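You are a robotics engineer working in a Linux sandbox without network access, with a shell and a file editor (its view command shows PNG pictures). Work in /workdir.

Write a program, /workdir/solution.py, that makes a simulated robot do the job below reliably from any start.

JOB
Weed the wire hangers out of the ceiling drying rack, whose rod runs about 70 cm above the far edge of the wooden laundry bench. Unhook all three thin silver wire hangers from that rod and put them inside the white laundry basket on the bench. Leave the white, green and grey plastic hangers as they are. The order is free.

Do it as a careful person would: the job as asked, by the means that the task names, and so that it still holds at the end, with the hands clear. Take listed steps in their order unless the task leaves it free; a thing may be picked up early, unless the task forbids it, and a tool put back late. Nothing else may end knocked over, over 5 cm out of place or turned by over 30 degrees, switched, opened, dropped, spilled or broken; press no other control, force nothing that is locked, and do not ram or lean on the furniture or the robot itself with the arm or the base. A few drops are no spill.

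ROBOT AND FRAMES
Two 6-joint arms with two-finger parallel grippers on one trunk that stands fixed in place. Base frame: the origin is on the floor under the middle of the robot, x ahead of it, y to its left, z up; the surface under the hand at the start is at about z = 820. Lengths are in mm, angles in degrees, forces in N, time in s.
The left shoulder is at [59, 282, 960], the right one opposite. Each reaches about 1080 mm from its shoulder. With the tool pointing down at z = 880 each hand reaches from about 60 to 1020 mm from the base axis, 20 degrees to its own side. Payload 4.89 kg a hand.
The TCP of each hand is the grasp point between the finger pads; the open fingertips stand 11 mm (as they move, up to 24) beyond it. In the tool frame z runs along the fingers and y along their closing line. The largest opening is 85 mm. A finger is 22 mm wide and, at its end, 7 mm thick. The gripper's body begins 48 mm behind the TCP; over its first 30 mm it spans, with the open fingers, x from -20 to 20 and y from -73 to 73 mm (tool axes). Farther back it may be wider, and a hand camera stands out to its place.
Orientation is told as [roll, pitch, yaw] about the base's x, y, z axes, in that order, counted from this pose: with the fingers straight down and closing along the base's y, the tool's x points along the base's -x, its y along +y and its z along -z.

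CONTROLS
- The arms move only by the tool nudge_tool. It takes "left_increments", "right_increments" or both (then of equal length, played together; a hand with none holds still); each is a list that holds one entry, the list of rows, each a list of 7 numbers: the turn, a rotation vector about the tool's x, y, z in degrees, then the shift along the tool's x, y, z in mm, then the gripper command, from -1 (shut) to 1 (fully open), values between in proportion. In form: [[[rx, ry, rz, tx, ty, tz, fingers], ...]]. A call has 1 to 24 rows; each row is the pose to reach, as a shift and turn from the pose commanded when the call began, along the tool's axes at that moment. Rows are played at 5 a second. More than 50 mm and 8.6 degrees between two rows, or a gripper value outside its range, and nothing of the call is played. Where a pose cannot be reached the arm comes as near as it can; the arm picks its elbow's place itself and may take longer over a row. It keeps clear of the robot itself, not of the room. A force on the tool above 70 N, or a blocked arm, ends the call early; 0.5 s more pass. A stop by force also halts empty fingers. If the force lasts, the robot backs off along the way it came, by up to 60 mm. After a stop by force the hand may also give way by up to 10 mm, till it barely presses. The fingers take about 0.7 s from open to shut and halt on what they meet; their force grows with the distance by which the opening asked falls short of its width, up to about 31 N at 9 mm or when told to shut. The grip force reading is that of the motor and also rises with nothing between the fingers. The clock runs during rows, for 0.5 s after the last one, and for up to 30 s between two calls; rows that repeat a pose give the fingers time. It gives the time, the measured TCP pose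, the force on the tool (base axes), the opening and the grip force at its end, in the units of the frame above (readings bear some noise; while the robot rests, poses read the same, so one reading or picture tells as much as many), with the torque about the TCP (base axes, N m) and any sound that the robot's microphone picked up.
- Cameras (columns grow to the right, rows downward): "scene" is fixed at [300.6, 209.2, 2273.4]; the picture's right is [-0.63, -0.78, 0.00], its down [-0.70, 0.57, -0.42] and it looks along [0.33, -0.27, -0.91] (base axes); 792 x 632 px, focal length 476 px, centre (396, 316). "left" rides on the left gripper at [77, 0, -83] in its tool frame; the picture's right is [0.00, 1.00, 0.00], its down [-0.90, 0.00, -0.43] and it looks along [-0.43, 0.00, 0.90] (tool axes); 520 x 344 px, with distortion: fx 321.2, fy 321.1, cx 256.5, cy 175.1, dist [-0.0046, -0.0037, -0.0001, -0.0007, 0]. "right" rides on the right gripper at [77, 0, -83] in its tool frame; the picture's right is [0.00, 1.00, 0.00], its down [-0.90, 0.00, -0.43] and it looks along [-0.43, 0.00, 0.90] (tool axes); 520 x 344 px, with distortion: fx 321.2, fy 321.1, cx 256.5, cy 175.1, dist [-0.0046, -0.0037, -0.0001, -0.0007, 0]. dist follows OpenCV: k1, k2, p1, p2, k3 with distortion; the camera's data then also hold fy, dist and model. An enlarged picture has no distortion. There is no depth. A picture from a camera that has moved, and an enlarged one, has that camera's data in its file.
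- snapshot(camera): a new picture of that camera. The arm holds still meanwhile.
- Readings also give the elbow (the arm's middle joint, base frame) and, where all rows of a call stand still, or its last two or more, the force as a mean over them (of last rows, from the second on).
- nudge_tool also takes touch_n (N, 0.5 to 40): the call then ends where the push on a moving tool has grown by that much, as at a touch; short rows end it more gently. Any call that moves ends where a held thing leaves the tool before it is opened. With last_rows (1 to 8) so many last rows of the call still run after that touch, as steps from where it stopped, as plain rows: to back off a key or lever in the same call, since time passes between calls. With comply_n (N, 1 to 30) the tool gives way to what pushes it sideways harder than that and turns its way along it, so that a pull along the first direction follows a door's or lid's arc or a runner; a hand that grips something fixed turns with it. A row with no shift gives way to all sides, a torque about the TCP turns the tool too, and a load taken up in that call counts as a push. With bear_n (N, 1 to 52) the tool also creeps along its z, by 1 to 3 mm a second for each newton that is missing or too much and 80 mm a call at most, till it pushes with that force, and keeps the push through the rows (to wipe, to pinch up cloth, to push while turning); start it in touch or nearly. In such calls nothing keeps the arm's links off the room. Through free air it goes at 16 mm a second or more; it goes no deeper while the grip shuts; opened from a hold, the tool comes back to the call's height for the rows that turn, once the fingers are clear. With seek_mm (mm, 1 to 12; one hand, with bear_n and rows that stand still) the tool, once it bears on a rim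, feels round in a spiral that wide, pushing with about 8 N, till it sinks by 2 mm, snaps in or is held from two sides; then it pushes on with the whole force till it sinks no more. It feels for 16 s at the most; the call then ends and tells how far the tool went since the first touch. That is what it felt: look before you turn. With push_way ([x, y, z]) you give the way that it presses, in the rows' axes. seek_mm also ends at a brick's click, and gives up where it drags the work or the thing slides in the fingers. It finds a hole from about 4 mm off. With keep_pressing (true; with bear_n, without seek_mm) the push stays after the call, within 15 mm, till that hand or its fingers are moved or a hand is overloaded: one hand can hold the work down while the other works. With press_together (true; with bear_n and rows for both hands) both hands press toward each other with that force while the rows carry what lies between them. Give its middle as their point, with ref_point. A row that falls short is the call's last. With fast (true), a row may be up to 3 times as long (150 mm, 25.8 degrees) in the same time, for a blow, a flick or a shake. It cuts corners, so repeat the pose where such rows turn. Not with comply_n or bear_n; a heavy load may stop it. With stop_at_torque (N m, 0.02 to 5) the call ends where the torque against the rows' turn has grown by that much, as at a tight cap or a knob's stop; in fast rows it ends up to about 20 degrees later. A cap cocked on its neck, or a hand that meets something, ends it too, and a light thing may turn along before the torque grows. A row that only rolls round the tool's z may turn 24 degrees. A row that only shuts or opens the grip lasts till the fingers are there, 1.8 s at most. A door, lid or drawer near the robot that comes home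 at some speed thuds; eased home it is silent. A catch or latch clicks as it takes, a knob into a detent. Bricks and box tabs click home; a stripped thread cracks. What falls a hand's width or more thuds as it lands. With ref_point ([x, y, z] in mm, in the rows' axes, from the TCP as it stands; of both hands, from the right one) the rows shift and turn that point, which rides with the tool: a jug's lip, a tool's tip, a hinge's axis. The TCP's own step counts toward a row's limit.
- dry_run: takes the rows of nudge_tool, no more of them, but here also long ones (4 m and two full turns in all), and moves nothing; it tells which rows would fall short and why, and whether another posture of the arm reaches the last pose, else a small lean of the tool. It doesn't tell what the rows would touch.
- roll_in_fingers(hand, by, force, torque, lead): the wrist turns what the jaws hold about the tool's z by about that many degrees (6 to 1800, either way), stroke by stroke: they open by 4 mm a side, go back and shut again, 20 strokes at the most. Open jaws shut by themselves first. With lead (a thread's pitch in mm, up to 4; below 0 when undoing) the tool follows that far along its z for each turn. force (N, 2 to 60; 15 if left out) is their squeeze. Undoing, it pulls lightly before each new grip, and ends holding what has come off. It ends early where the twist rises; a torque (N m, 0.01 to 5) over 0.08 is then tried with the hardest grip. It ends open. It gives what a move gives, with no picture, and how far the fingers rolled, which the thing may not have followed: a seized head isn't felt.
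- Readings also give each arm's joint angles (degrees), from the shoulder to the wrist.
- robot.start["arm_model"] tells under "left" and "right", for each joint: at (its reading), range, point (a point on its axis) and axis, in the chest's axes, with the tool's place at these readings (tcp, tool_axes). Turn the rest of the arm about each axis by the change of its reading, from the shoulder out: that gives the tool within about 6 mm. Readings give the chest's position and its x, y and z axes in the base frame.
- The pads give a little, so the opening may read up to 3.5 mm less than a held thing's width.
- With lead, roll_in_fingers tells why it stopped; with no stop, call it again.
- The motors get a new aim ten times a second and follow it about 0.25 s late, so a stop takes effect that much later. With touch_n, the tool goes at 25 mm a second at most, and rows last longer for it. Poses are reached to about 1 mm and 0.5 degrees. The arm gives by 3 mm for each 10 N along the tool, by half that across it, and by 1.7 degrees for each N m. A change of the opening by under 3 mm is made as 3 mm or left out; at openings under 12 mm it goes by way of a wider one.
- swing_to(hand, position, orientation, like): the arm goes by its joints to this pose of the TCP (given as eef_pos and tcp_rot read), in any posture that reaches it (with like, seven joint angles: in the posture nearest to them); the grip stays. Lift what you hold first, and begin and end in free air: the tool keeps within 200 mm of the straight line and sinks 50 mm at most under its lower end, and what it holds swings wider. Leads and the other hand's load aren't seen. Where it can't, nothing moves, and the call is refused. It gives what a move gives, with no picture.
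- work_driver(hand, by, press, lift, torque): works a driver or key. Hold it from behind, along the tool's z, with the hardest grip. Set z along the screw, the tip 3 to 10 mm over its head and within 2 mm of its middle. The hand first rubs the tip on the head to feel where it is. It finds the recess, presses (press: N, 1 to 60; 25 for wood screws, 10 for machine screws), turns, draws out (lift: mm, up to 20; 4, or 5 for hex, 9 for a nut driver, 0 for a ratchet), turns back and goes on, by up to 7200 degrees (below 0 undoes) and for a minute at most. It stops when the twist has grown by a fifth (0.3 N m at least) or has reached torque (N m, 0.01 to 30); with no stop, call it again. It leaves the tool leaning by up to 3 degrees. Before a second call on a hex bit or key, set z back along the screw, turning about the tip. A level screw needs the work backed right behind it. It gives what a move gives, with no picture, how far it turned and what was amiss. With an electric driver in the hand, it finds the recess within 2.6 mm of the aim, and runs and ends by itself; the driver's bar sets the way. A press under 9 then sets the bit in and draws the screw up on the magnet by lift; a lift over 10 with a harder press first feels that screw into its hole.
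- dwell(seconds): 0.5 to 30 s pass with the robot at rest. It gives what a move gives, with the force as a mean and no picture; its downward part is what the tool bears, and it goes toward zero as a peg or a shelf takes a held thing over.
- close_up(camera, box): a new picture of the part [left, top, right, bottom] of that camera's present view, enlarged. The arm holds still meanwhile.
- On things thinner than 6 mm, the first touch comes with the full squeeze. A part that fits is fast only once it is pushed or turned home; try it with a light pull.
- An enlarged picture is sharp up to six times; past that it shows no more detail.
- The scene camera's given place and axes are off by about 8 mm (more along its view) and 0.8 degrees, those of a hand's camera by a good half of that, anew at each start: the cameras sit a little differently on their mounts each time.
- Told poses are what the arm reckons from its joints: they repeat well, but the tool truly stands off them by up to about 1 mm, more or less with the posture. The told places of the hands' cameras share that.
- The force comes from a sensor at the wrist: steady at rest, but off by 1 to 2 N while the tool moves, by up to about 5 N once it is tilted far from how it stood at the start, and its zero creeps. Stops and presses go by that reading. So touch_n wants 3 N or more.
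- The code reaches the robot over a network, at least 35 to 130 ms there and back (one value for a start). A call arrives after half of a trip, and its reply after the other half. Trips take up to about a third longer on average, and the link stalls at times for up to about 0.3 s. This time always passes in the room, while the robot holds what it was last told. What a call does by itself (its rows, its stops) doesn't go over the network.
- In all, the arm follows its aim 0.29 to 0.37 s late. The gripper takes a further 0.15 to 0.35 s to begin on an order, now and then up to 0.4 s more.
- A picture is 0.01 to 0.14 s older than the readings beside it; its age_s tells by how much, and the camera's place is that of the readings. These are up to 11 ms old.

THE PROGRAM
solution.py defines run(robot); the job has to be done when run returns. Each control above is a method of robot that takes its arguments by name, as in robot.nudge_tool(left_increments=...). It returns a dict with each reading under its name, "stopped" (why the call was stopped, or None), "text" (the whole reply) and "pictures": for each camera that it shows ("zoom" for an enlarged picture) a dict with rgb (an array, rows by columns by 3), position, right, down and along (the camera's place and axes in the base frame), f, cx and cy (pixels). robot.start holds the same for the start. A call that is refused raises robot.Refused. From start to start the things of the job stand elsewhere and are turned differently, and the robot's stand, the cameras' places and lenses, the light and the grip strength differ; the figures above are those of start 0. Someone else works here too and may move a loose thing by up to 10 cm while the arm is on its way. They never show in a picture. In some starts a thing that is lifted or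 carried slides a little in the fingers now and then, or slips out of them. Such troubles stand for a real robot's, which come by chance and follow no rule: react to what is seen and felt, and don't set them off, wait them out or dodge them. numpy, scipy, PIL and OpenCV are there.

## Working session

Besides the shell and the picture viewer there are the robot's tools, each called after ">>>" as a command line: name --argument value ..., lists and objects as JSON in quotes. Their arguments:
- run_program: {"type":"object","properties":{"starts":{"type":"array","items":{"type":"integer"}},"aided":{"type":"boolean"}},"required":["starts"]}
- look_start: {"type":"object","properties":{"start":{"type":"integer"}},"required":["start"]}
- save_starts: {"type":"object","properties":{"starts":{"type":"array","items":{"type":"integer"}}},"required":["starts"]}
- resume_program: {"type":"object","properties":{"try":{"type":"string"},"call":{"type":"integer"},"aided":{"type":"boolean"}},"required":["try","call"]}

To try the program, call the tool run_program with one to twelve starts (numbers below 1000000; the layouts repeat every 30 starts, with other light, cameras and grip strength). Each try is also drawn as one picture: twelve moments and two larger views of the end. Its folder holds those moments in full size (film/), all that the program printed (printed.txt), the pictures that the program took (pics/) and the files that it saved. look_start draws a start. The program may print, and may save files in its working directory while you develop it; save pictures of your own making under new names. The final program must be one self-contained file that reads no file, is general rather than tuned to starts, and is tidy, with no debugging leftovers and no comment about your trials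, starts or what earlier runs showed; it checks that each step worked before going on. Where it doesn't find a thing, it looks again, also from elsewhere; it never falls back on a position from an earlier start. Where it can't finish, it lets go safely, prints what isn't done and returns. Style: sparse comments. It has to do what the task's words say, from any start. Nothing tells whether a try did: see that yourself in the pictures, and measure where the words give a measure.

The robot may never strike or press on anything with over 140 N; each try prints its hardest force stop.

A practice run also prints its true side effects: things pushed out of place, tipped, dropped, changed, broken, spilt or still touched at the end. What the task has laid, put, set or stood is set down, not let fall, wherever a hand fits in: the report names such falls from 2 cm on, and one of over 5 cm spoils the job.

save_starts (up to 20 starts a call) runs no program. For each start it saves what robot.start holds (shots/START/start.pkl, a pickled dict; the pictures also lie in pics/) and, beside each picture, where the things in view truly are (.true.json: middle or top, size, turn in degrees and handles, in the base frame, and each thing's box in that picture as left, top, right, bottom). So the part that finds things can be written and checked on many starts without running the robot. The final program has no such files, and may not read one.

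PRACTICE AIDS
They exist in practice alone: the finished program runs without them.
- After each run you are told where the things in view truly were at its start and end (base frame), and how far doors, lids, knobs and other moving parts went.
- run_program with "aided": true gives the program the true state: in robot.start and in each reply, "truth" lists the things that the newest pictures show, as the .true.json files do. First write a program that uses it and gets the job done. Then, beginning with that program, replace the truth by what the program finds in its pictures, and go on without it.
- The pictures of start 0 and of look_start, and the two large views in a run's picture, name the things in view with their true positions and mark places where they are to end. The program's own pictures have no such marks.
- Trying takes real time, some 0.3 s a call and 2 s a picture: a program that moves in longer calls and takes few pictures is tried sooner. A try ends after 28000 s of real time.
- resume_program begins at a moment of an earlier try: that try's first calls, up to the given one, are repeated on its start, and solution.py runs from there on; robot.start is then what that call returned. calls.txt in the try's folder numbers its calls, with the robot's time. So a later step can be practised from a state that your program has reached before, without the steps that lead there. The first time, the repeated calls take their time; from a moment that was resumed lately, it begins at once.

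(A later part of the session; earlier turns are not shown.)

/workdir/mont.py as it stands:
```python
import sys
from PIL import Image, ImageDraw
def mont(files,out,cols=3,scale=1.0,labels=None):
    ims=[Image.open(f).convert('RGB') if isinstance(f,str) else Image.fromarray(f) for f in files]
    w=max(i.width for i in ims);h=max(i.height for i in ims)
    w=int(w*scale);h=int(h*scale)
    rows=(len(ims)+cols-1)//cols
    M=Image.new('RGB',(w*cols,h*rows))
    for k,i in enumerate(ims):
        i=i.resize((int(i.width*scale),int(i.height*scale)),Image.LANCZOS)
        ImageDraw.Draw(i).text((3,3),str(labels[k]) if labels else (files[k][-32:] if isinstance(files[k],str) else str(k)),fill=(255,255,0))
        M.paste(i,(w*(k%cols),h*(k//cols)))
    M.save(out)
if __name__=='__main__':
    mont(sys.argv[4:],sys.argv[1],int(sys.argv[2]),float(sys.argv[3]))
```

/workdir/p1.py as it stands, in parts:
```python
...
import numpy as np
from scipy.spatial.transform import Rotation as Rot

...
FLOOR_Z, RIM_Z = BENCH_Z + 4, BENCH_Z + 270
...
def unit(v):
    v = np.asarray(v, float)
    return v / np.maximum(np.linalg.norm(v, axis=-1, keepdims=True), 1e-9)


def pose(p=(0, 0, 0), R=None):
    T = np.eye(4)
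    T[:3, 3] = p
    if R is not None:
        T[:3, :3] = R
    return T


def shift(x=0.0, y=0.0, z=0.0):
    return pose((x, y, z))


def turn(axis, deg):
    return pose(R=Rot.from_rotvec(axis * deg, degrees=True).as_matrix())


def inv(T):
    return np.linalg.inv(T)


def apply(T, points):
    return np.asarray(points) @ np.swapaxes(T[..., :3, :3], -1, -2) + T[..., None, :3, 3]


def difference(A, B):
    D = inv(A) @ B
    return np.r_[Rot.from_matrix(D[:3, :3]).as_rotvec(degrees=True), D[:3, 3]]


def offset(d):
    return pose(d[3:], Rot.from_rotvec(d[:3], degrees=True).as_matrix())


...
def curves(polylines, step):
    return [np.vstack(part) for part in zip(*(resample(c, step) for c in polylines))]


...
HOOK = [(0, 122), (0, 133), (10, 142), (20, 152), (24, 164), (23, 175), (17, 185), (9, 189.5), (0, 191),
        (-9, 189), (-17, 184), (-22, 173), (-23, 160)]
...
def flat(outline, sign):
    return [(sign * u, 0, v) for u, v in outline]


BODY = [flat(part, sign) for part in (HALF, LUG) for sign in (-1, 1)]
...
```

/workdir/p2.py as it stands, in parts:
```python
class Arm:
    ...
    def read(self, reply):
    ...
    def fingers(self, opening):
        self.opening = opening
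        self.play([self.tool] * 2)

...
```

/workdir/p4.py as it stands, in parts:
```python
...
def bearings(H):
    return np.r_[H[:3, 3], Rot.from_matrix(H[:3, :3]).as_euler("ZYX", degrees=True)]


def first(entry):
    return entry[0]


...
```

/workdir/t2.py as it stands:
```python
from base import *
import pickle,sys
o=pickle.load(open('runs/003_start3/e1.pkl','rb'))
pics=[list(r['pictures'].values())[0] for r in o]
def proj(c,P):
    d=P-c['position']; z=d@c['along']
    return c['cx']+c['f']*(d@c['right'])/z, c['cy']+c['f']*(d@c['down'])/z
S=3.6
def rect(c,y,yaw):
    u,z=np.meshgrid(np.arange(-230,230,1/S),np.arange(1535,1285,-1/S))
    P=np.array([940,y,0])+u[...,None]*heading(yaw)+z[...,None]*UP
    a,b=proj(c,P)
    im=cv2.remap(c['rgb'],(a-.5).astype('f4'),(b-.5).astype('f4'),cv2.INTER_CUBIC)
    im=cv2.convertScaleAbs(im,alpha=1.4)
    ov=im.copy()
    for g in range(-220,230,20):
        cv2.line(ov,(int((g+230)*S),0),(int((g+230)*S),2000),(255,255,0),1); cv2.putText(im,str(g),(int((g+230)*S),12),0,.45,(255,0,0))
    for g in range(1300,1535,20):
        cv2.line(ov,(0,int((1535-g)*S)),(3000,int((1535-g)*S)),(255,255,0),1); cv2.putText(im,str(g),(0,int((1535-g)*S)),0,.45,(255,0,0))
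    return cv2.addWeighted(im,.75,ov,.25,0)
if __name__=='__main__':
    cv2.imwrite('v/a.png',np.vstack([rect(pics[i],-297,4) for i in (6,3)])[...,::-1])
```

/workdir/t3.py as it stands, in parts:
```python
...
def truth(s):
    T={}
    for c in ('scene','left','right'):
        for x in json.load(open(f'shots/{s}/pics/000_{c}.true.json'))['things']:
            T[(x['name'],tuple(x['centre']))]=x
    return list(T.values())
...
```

```bash
cd /workdir && cat runs/014_start8/out.txt runs/014_start5/out.txt
```

```text
off 28.8 [0.1 0.7 1. ] 1 [ 985. -294. 1367.] 290 39 4.1
out 30.4 [-0.5  0.5  1.1] 1 [ 891. -300. 1363.] 226 65 4.1
out 32.1 [-0.7  0.3  0.9] 1 [ 772. -328. 1349.] 160 62 4.1
out 33.9 [-0.3  0.3  0.7] 12 [ 659. -336. 1288.] 126 28 4.1
way 36.0 [ 2.   1.1 -8.9] 15 [ 588. -205. 1290.] 113 56 4.1
way 37.9 [ 2.1  0.6 -8.7] 15 [ 508.  -74. 1293.] 86 99 4.1
way 39.9 [ 3.2  0.4 -9.4] 15 [ 421.   51. 1296.] 100 99 4.1
way 41.2 [ 2.2 -0.2 -8.6] 15 [ 393.   93. 1296.] 118 99 4.1
wait 46.8 [ 2.4  0.8 -9. ] 15 [ 393.   92. 1296.] 118 99 4.1
wait 52.4 [ 2.4  0.8 -9. ] 15 [ 393.   92. 1296.] 118 99 4.1
wait 58.0 [  2.6   0.8 -10. ] 15 [ 393.   92. 1296.] 118 99 4.1
wait 63.7 [  2.6   0.8 -10. ] 15 [ 393.   92. 1296.] 118 99 4.1
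off 30.0 [ 1.2  0.3 -1.4] 1 [ 985. -294. 1367.] 308 16 4.0
out 31.6 [-0.2  0.3 -1. ] 1 [ 890. -300. 1363.] 240 42 4.0
out 33.4 [ 0.1  0.1 -0.6] 1 [ 772. -328. 1349.] 169 39 4.0
out 35.3 [ 0.2  0.5 -0.5] 12 [ 659. -338. 1288.] 130 4 4.0
way 37.4 [ 0.1  0.5 -0.7] 12 [ 587. -206. 1291.] 118 30 4.0
way 39.4 [  3.4   1.  -13.2] 16 [ 508.  -75. 1292.] 101 73 4.0
way 41.5 [  5.1   0.2 -21.6] 18 [ 422.   51. 1296.] 117 73 4.0
way 42.7 [  4.7   0.6 -21.3] 18 [ 392.   92. 1296.] 128 73 4.0
wait 48.3 [  5.2   0.5 -22.1] 18 [ 392.   92. 1296.] 128 73 4.0
wait 53.9 [  5.2   0.5 -22.1] 18 [ 392.   92. 1296.] 128 73 4.0
wait 59.6 [  5.2   0.5 -22.1] 18 [ 392.   92. 1296.] 128 73 4.0
wait 65.2 [  5.2   0.5 -22.1] 18 [ 392.   92. 1296.] 128 73 4.0
```

>>> run_program --starts '[3,21,68,33,35]' --aided true

```text
start 3: the program ran to its end; ended at 66 s after 32 calls; force stops 0; side effects: wire hanger is still touched; picture: runs/015_start3/film.png
truly, at the start (base frame, mm): wire hanger middle [940.0, -297.0, 1409.0], turned 4.0 degrees; laundry basket middle [380.0, -149.0, 955.0], turned -90.0 degrees; wire hanger middle [940.0, -210.0, 1409.0], turned 163.0 degrees; wire hanger middle [940.0, -141.0, 1409.0], turned -17.0 degrees; peg jaw middle [615.0, -391.0, 825.0], turned to -0.0 degrees (shut 0.0, open 16.0); clothes peg middle [609.0, -397.0, 825.0], turned -15.0 degrees; plastic hanger middle [940.0, 289.0, 1410.0], turned -175.0 degrees; clothes peg middle [692.0, -350.0, 825.0], turned -70.0 degrees
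truly, at the end (base frame, mm): wire hanger middle [394.0, 91.0, 1295.0], turned 44.0 degrees; laundry basket middle [380.0, -149.0, 955.0], turned -90.0 degrees; wire hanger middle [940.0, -210.0, 1409.0], turned 163.0 degrees; wire hanger middle [940.0, -141.0, 1409.0], turned -17.0 degrees
truly, parts that move: peg jaw turns from 0 (shut) to 16 (open) degrees: -0 at the start, -0 to -0 on the way, -0 at the end; right rack extension slides from -190 (shut) to 120 (open) mm: 0 at the start, 0 to 0 on the way, 0 at the end; sock clip turns from 0 (shut) to 30 (open) degrees: -0 at the start, -0 to -0 on the way, -0 at the end; sock clip turns from 0 (shut) to 30 (open) degrees: -0 at the start, -0 to -0 on the way, -0 at the end; sock clip turns from 0 (shut) to 30 (open) degrees: -0 at the start, -0 to -0 on the way, -0 at the end; rack link turns from -92 (shut) to 92 (open) degrees: 0 at the start, 0 to 0 on the way, 0 at the end

start 21: the program ran to its end; ended at 63 s after 32 calls; force stops 0; side effects: wire hanger is still touched; picture: runs/015_start21/film.png
truly, at the start (base frame, mm): wire hanger middle [940.0, -297.0, 1409.0], turned 4.0 degrees; laundry basket middle [380.0, -145.0, 955.0], turned -90.0 degrees; wire hanger middle [940.0, -210.0, 1409.0], turned 163.0 degrees; wire hanger middle [940.0, -141.0, 1409.0], turned -17.0 degrees; peg jaw middle [615.0, -387.0, 825.0], turned to -0.0 degrees (shut 0.0, open 16.0); clothes peg middle [609.0, -393.0, 825.0], turned -15.0 degrees; plastic hanger middle [940.0, 289.0, 1410.0], turned -175.0 degrees; clothes peg middle [692.0, -346.0, 825.0], turned -70.0 degrees
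truly, at the end (base frame, mm): wire hanger middle [393.0, 92.0, 1294.0], turned 45.0 degrees; laundry basket middle [380.0, -145.0, 955.0], turned -90.0 degrees; wire hanger middle [940.0, -210.0, 1409.0], turned 163.0 degrees; wire hanger middle [940.0, -141.0, 1409.0], turned -17.0 degrees
truly, parts that move: peg jaw turns from 0 (shut) to 16 (open) degrees: -0 at the start, -0 to -0 on the way, -0 at the end; right rack extension slides from -190 (shut) to 120 (open) mm: 0 at the start, 0 to 0 on the way, 0 at the end

start 68: the program ran to its end; ended at 65 s after 32 calls; force stops 0; side effects: wire hanger is still touched; picture: runs/015_start68/film.png
truly, at the start (base frame, mm): wire hanger middle [940.0, -297.0, 1409.0], turned 4.0 degrees; laundry basket middle [380.0, -213.0, 955.0], turned -90.0 degrees; wire hanger middle [940.0, -210.0, 1409.0], turned 163.0 degrees; wire hanger middle [940.0, -141.0, 1409.0], turned -17.0 degrees; plastic hanger middle [940.0, 289.0, 1410.0], turned -175.0 degrees
truly, at the end (base frame, mm): wire hanger middle [394.0, 92.0, 1292.0], turned 45.0 degrees; laundry basket middle [380.0, -213.0, 955.0], turned -90.0 degrees; wire hanger middle [940.0, -210.0, 1409.0], turned 163.0 degrees; wire hanger middle [940.0, -141.0, 1409.0], turned -17.0 degrees
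truly, parts that move: right rack extension slides from -190 (shut) to 120 (open) mm: 0 at the start, 0 to 0 on the way, 0 at the end; sock clip turns from 0 (shut) to 30 (open) degrees: -0 at the start, -0 to -0 on the way, -0 at the end; sock clip turns from 0 (shut) to 30 (open) degrees: -0 at the start, -0 to -0 on the way, -0 at the end; sock clip turns from 0 (shut) to 30 (open) degrees: -0 at the start, -0 to -0 on the way, -0 at the end; rack link turns from -92 (shut) to 92 (open) degrees: 0 at the start, 0 to 0 on the way, 0 at the end

start 33: the program ran to its end; ended at 66 s after 32 calls; force stops 0; side effects: wire hanger is still touched; picture: runs/015_start33/film.png
truly, at the start (base frame, mm): wire hanger middle [940.0, -297.0, 1409.0], turned 4.0 degrees; laundry basket middle [380.0, -149.0, 955.0], turned -90.0 degrees; wire hanger middle [940.0, -210.0, 1409.0], turned 163.0 degrees; wire hanger middle [940.0, -141.0, 1409.0], turned -17.0 degrees; plastic hanger middle [940.0, 289.0, 1410.0], turned -175.0 degrees
truly, at the end (base frame, mm): wire hanger middle [393.0, 92.0, 1296.0], turned 45.0 degrees; laundry basket middle [380.0, -149.0, 955.0], turned -90.0 degrees; wire hanger middle [940.0, -210.0, 1409.0], turned 163.0 degrees; wire hanger middle [940.0, -141.0, 1409.0], turned -17.0 degrees
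truly, parts that move: right rack extension slides from -190 (shut) to 120 (open) mm: 0 at the start, 0 to 0 on the way, 0 at the end

start 35: the program ran to its end; ended at 67 s after 32 calls; force stops 0; side effects: wire hanger is still touched; picture: runs/015_start35/film.png
truly, at the start (base frame, mm): wire hanger middle [940.0, -297.0, 1409.0], turned 4.0 degrees; laundry basket middle [356.0, -250.0, 955.0], turned -90.0 degrees; wire hanger middle [940.0, -210.0, 1409.0], turned 163.0 degrees; wire hanger middle [940.0, -141.0, 1409.0], turned -17.0 degrees; plastic hanger middle [940.0, 289.0, 1410.0], turned -175.0 degrees
truly, at the end (base frame, mm): wire hanger middle [393.0, 92.0, 1281.0], turned 45.0 degrees; laundry basket middle [364.0, -253.0, 955.0], turned -89.0 degrees; wire hanger middle [940.0, -210.0, 1409.0], turned 163.0 degrees; wire hanger middle [940.0, -141.0, 1409.0], turned -17.0 degrees
truly, parts that move: right rack extension slides from -190 (shut) to 120 (open) mm: 0 at the start, 0 to 0 on the way, 0 at the end; sock clip turns from 0 (shut) to 30 (open) degrees: -0 at the start, -0 to -0 on the way, -0 at the end; sock clip turns from 0 (shut) to 30 (open) degrees: -0 at the start, -0 to -0 on the way, -0 at the end; sock clip turns from 0 (shut) to 30 (open) degrees: -0 at the start, -0 to -0 on the way, -0 at the end; rack link turns from -92 (shut) to 92 (open) degrees: 0 at the start, 0 to 0 on the way, 0 at the end
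```

```bash
cd /workdir && for s in 3 21 68 33 35; do echo $s $(cat runs/015_start$s/out.txt | sed 's/\].*//' | awk '{print $NF}'); done
```

```text
3 -0.9 -0.2 -0. 0.3 0.1 0. 0.1 -0.7 -0.7 -0.7 -0.7 -0.7
21 -0.7 -0.4 -0.6 -0.5 -1.1 -0.7 -1.1 -1.6 -1.3 -1.3 -1.3 -1.3
68 0.8 0.9 1.6 0.8 -5.6 -5.5 -5.8 -5.5 -5.5 -5.5 -5.5 -5.5
33 0.1 0.5 -0.4 -0.8 -0.1 -0. -0.4 0.4 0.2 0.3 0.3 0.3
35 -1.2 -0.6 -13. -13.9 -13.8 -13.5 -13.7 -13.5 -14.1 -14.1 -14.1 -14.1
```

```bash
cd /workdir && cat > dat.py <<'EOF'
import pickle,glob,numpy as np
from mont import mont
np.set_printoptions(precision=1,suppress=True,linewidth=170,legacy='1.25')
def log(s,run='013'): return pickle.load(open(f'runs/{run}_start{s}/log.pkl','rb'))
def get(l,tag,n=None): return [e for e in l if e['tag']==tag and (n is None or e['n']==n)]
S=(0,1,5,7,11,12,13,18,8,22)
EOF
python3 - <<'EOF'
from dat import *
l=log(22);m=log(7)
mont([get(l,'A')[0]['pic']['rgb'],get(l,'B')[0]['pic']['rgb'],get(l,'pre')[0]['pic']['rgb'],get(m,'A')[0]['pic']['rgb'],get(m,'B')[0]['pic']['rgb'],get(m,'pre')[1]['pic']['rgb'],get(l,'grip')[1]['pic']['rgb'],get(l,'off')[1]['pic']['rgb'],get(l,'off')[2]['pic']['rgb']],'v/a.png',3,1.0)
EOF
```

```text
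(no output)
```

View /workdir/v/a.png

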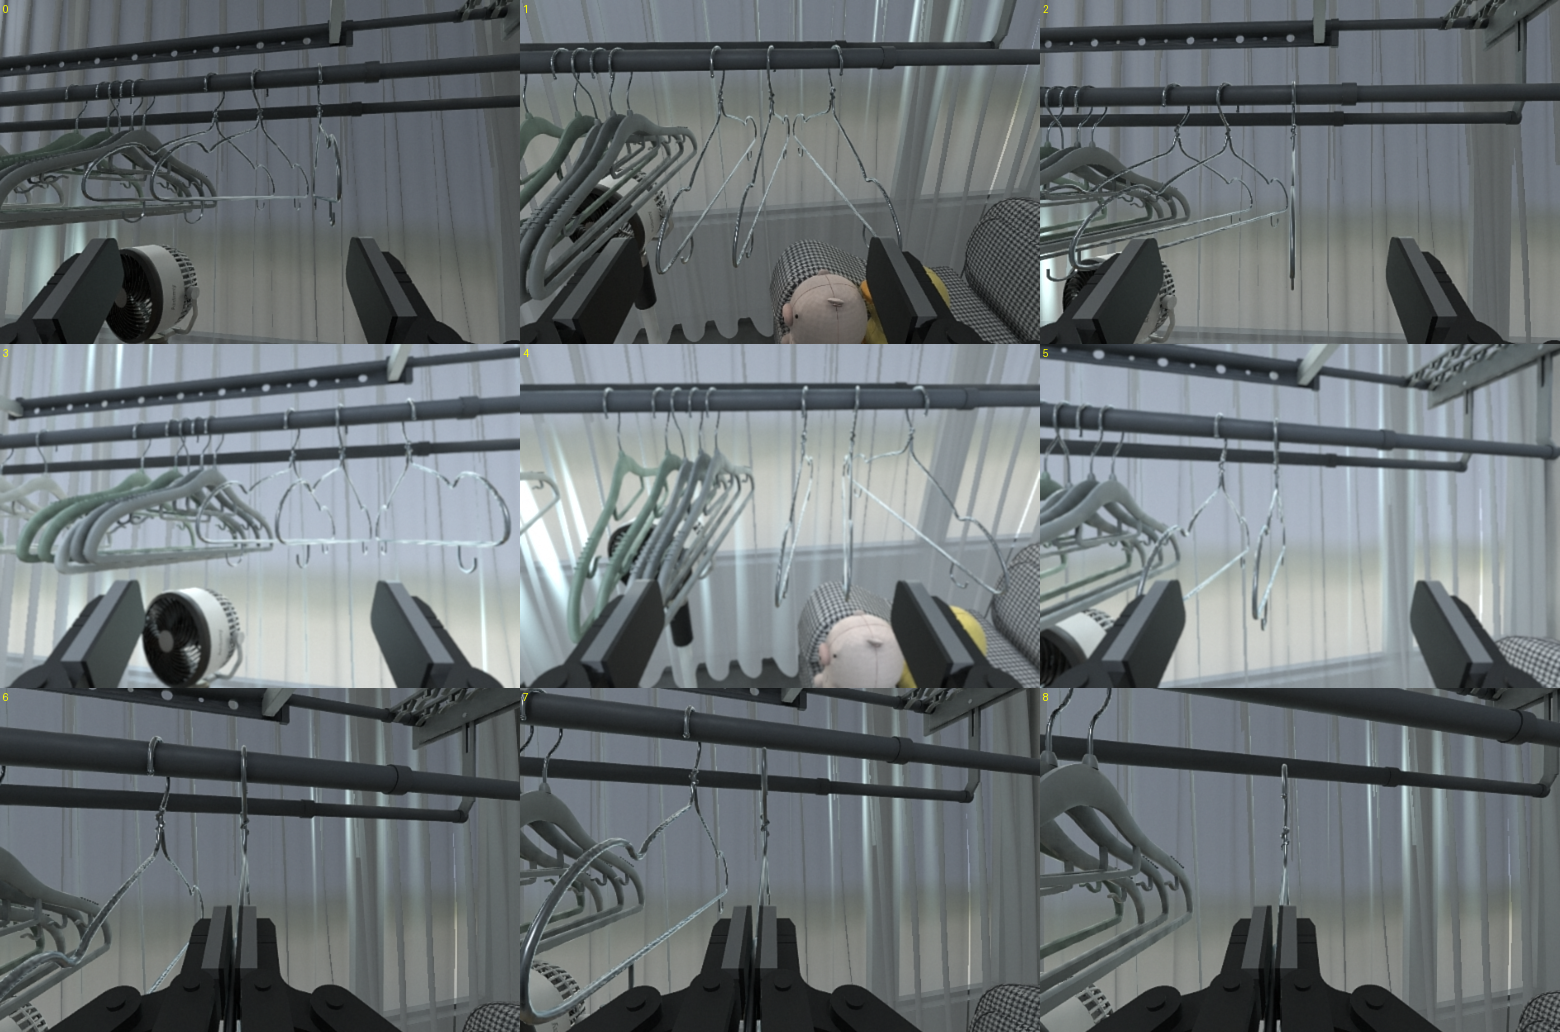

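```bash
cd /workdir && cat > p3.py <<'EOF'


# ---------------------------------------------------------------- seeing

def rounded_box(a, b, r, z):
    t = np.radians(np.arange(0, 91, 10))
    arc = np.column_stack([a - r + r * np.cos(t), b - r + r * np.sin(t), np.full(len(t), z)])
    return np.vstack([arc, arc[::-1] * (-1, 1, 1), arc * (-1, -1, 1), arc[::-1] * (1, -1, 1), arc[:1]])


def model(polylines, step, wire=False):
    points, tangents = curves(polylines, step)
    return SimpleNamespace(points=points, tangents=tangents, wire=wire, step=step)


def pad_edges(side, tip=10.0):
    a, b = 42.5 * side, 49.5 * side
    return [[(11, a, -22), (11, a, tip)], [(-11, a, -22), (-11, a, tip - 2)], [(11, b, -22), (11, b, tip)],
            [(10, a, tip), (-9, a, tip)], [(11, a, tip), (11, b, tip)], [(11, a, tip), (11, b, tip)]]


PADS = model(pad_edges(1) + pad_edges(-1), 2)
RIM = model([rounded_box(290, 195, 105, RIM_Z), rounded_box(272, 177, 88, RIM_Z)], 8)
FRAME = model(BODY, 6, wire=True)
HOOKS = {s: model([flat(HOOK, s)], 3, wire=True) for s in (1, -1)}
HANGERS = {s: model(BODY + [flat(HOOK, s)], 5, wire=True) for s in (1, -1)}


class View:
    def __init__(self, picture, mount=np.eye(4)):
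        self.pose = pose(picture["position"], np.transpose([picture[k] for k in ("right", "down", "along")])) @ mount
        self.eye = self.pose[:3, 3]
        self.f, self.centre = picture["f"], np.array([picture["cx"], picture["cy"]]) - 0.5
        rgb = np.asarray(picture["rgb"], np.float32)
        if picture.get("dist") is not None:
            lens = np.array([[self.f, 0, self.centre[0]], [0, self.f, self.centre[1]], [0, 0, 1]])
            maps = cv2.initUndistortRectifyMap(lens, np.array(picture["dist"], float), None, lens, rgb.shape[1::-1], cv2.CV_32F)
            rgb = cv2.remap(rgb, *maps, cv2.INTER_CUBIC, borderMode=cv2.BORDER_REPLICATE).clip(0)
        self.rgb = rgb
        self.size = np.array(rgb.shape[1::-1])
        grey = rgb.mean(2)
        self.grey = np.log(grey + 0.3 * np.median(grey) + 1)

    def project(self, points):
        p = (points - self.eye) @ self.pose[:3, :3]
        scale = self.f / np.maximum(p[..., 2], 20)
        return p[..., :2] * scale[..., None] + self.centre, scale

    def inside(self, uv, border=3):
        return ((uv > border) & (uv < self.size - 1 - border)).all(-1)

    def sample(self, uv, image=None):
        rows = uv.reshape(-1, uv.shape[-2], 2).astype(np.float32)
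        image = self.grey if image is None else image
        parts = [cv2.remap(image, rows[k:k + 30000], None, cv2.INTER_LINEAR, borderMode=cv2.BORDER_REPLICATE)
                 for k in range(0, len(rows), 30000)]
        return np.vstack(parts).reshape(uv.shape[:-1] + image.shape[2:])

    def across(self, shape, T, reach):
        """Evidence (0 to 1) for a wire or an edge at steps to either side of each point of a shape."""
        points = apply(T, shape.points)
        uv, scale = self.project(points)
        ahead = self.project(apply(T, shape.points + shape.tangents))[0] - uv
        along = unit(ahead)
        normal = along[..., ::-1] * (1, -1)
        step = np.maximum(scale, 0.6) if shape.wire else np.full_like(scale, 0.6)
        cut = uv[..., None, :] + (normal * step[..., None])[..., None, :] * np.arange(-reach - 4, reach + 5)[:, None]
        g = sum(self.sample(cut + k * along[..., None, :]) for k in (-2, 0, 2)) / 3
        if shape.wire:
            middle, spread = (g[..., 8:] + g[..., :-8]) / 2, np.abs(g[..., 8:] - g[..., :-8])
            raw = sum(np.abs(g[..., k:k - 8] - middle) for k in (3, 4, 5)) / 3 - 0.6 * spread
        else:
            raw = 0.5 * np.abs(g[..., 5:-3] - g[..., 3:-5])
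        raw = np.maximum(raw, 0)
        weight = np.minimum(np.linalg.norm(ahead, axis=-1) / scale, 1) * self.inside(uv)
        return raw / (raw + 0.06), weight, uv, normal / step[..., None]


def support(views, shape, T, slack=0):
    """How much better the pictures show a shape at T than just beside it."""
    total = mass = 0
    for view in views:
        evidence, weight = view.across(shape, T, 8)[:2]
        gain = evidence[..., 8 - slack:9 + slack].max(-1) - evidence[..., [0, 1, -2, -1]].mean(-1)
        total, mass = total + (gain * weight).sum(-1), mass + weight.sum(-1)
    return total / np.maximum(mass, 0.15 * len(shape.points))


def fit(views, shape, T, spread, about=(0, 0, 0), stiff=0.002):
    """The pose near T that the pictures show best; spread is its likely error, as in difference()."""
    rng = np.random.default_rng(0)
    spread = np.asarray(spread, float)

    def at(x):
        return T @ pose(about) @ offset(x * spread) @ inv(pose(about))

    x, cov = np.zeros(6), np.eye(6)
    for count in (4000, 1500, 800, 500, 400, 400):
        tries = rng.multivariate_normal(np.zeros(6), cov, count).astype(np.float32)
        tries[0] = 0
        score, mass = 0, 1e-6
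        for view in views:
            evidence, weight, uv, normal = view.across(shape, at(x), 50)
            seen = weight > 0.05
            if not seen.any():
                continue
            slope = np.float32([((view.project(apply(at(x + d), shape.points))[0] - uv) * normal).sum(1)[seen] * 100
                                for d in np.eye(6) / 100])
            moves = tries @ slope
            evidence = gaussian_filter1d(evidence[seen], 0.6 + 0.12 * moves.std(), axis=1)
            cells = np.stack([moves + 50, np.broadcast_to(np.float32(range(seen.sum())), moves.shape)], -1)
            score, mass = score + view.sample(cells, evidence) @ weight[seen], mass + weight.sum()
        order = np.argsort(stiff * ((x + tries) ** 2 * (spread > 0)).sum(1) - score / mass)
        best = tries[order[:30]]
        x, cov = x + best[0], 1.3 * np.cov(best.T) + 0.03 * cov
    return at(x)


def search_plane(views, shape, z, span, cell=5.0):
    """Likely poses of a shape that lies level at height z over the bench, the best first."""
    xs, ys = np.arange(-50, 1000, cell), np.arange(-850, 850, cell)
    ground = np.dstack([*np.meshgrid(xs, ys, indexing="ij"), np.full((len(xs), len(ys)), z)])
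    field = 0
    for view in views:
        uv = view.project(ground)[0]
        g = view.sample(uv, cv2.GaussianBlur(view.grey, None, 1.0))
        slope = (cv2.Sobel(g, -1, 0, 1) + 1j * cv2.Sobel(g, -1, 1, 0)) / 8
        field = field + view.inside(uv) * slope ** 2 / (np.abs(slope) ** 2 + 0.03 ** 2)
    field = gaussian_filter(field, 1.2) - gaussian_filter(field, 7)
    half = int(np.linalg.norm(shape.points[:, :2], axis=1).max() / cell) + 2
    found = []
    for yaw in range(0, span, 3):
        stamp = np.zeros((2 * half + 1,) * 2, np.complex64)
        cells = np.round(apply(turn(Z, yaw), shape.points)[:, :2] / cell).astype(int)
        np.add.at(stamp, tuple((half - cells).T), -(apply(turn(Z, yaw), shape.tangents) @ (1, -1j, 0)) ** 2)
        score = fftconvolve(field, stamp, "same").real
        i, j = np.unravel_index(score.argmax(), score.shape)
        found.append((score[i, j] / len(cells), xs[i], ys[j], yaw))
    return [shift(x, y) @ turn(Z, yaw) for _, x, y, yaw in sorted(found, reverse=True)]


def camera_mount(pictures, tools):
    """The error of a hand camera's given pose, from where it shows the open fingers."""
    views = [View(p) for p in pictures]
    for view, tool in zip(views, tools):
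        view.pose = inv(tool) @ view.pose
        view.eye = view.pose[:3, 3]
    T = fit(views, PADS, np.eye(4), (0.4, 0.4, 0.4, 5, 5, 5))
    return inv(views[0].pose) @ inv(T) @ views[0].pose, T, support(views, PADS, T)


def find_basket(views):
    poses = [fit(views, RIM, T, (0, 0, 1.5, 7, 7, 0)) for T in search_plane(views, RIM, RIM_Z, 180)[:1]]
    return max(((support(views, RIM, T, 3), T) for T in poses), key=first)
EOF
sed -i 's/^from scipy.spatial.transform/from scipy.ndimage import gaussian_filter, gaussian_filter1d\nfrom scipy.signal import fftconvolve\nfrom scipy.spatial.transform/' p1.py
cat > lib.py <<'EOF'
from dat import *
import time
exec(''.join(open(f).read() for f in ('p1.py','p2.py','p3.py','p4.py')))
def draw(v,items,z=2,box=None):
    im=cv2.resize(np.clip(v.rgb*min(2,130/v.rgb.mean()),0,255).astype('u1'),None,fx=z,fy=z,interpolation=cv2.INTER_CUBIC)
    for (sh,T),c in zip(items,[(255,0,0),(0,255,0),(255,255,0),(0,255,255)]*5):
        for p in v.project(apply(T,sh.points))[0]:
            if abs(p).max()<3000: cv2.circle(im,tuple(np.round((p+.5)*z-.5).astype(int).tolist()),1,c,-1)
    return im if box is None else im[box[1]*z:box[3]*z,box[0]*z:box[2]*z]
class Rb:
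    def __init__(s,st): s.start=st
EOF
cat > u4.py <<'EOF'
from lib import *
from t3 import truth
ims=[];D=[]
for s in range(30):
    d=pickle.load(open(f'shots/{s}/start.pkl','rb'));t=truth(s);t0=time.time()
    b=[x for x in t if 'laundry' in x['name']][0]
    vs=[View(d['pictures']['scene'])];o=[]
    for side in ('left','right'):
        A=Arm(Rb(d),side);m,T,sc=camera_mount([d['pictures'][side]],[A.tool]);o+=[A.width,round(sc,2)];D.append(difference(np.eye(4),T))
        vs.append(View(d['pictures'][side],m))
        if s in(0,1,7): ims.append(draw(vs[-1],[(PADS,A.tool)],2,(30,200,490,344)))
    sc,B=find_basket(vs);e=bearings(B)
    print(s,o,round(sc,2),e[:2]-b['centre'][:2],round((e[3]-b['yaw']+90)%180-90,1),round(time.time()-t0,1))
print(np.mean(D,0),np.std(D,0))
mont(ims,'v/a.png',2,.8)
EOF
python3 u4.py
```

```text
0 [85.1, 0.22, 85.1, 0.25] 0.45 [23.3 -4.9] -0.6 1.0
1 [85.1, 0.28, 85.1, 0.34] 0.41 [-10.1  -4. ] 0.4 1.0
2 [85.1, 0.26, 85.1, 0.28] 0.39 [ 19.8 -16. ] -0.6 1.0
3 [85.2, 0.25, 85.2, 0.31] 0.29 [-1.9 12.3] -0.2 0.9
4 [85.2, 0.29, 85.2, 0.26] 0.24 [-35.3  15. ] 0.6 0.9
5 [85.2, 0.28, 85.2, 0.29] 0.23 [ 6.4 -1.4] -0.0 0.6
6 [85.3, 0.24, 85.3, 0.33] 0.37 [-3.1 -2.3] -0.4 0.6
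7 [85.3, 0.32, 85.3, 0.24] 0.17 [ 5.  42.4] -0.2 0.6
8 [85.3, 0.33, 85.3, 0.32] 0.21 [-90.9 -98.8] -89.6 0.5
9 [85.2, 0.31, 85.2, 0.3] 0.34 [14.7 12.7] 0.0 0.5
10 [85.1, 0.27, 85.1, 0.3] 0.32 [-3.5 -3.1] -0.8 0.4
11 [85.3, 0.22, 85.3, 0.25] 0.23 [15.9 -4.4] -0.0 0.5
12 [85.2, 0.32, 85.2, 0.28] 0.39 [  6.7 -10.7] -0.3 0.6
13 [85.2, 0.29, 85.2, 0.26] 0.37 [ -3.2 -10.1] 0.9 0.6
14 [85.2, 0.27, 85.2, 0.35] 0.38 [16.4  1.4] -0.1 0.6
15 [85.2, 0.26, 85.2, 0.25] 0.23 [-8.2 18.4] -0.6 0.6
16 [85.2, 0.3, 85.2, 0.29] 0.26 [-14.9   9.2] 1.3 0.6
17 [85.2, 0.29, 85.2, 0.3] 0.33 [-17.    4.2] -0.5 0.9
18 [85.0, 0.26, 85.0, 0.26] 0.16 [192.3 146.4] -1.9 0.8
19 [85.2, 0.28, 85.2, 0.24] 0.33 [-16.4  26.6] 0.4 0.8
20 [85.2, 0.31, 85.2, 0.36] 0.25 [ 0.5 -1. ] -0.1 0.9
21 [85.3, 0.28, 85.3, 0.29] 0.33 [-12.4   7.5] -0.4 0.6
22 [85.0, 0.27, 85.0, 0.31] 0.21 [-2.   0.6] 0.1 0.5
23 [85.2, 0.31, 85.2, 0.27] 0.35 [-19.9 -11.1] -0.9 0.6
24 [85.2, 0.24, 85.2, 0.25] 0.37 [17.6  3.9] 0.3 0.6
25 [85.3, 0.24, 85.3, 0.29] 0.34 [-0.8 -8. ] 0.3 0.7
26 [85.1, 0.32, 85.1, 0.29] 0.29 [0.3 0.4] 0.1 0.8
27 [85.3, 0.33, 85.3, 0.25] 0.41 [18. -2.] -0.1 0.6
28 [85.1, 0.27, 85.1, 0.27] 0.32 [-18.6   7.8] -0.1 0.6
29 [85.3, 0.3, 85.3, 0.3] 0.31 [ 9.1 -8.7] -0.8 0.5
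[-0.1 -0.   0.1 -0.3  0.2 -0.6] [0.2 0.3 0.3 3.7 3.2 4.8]
```

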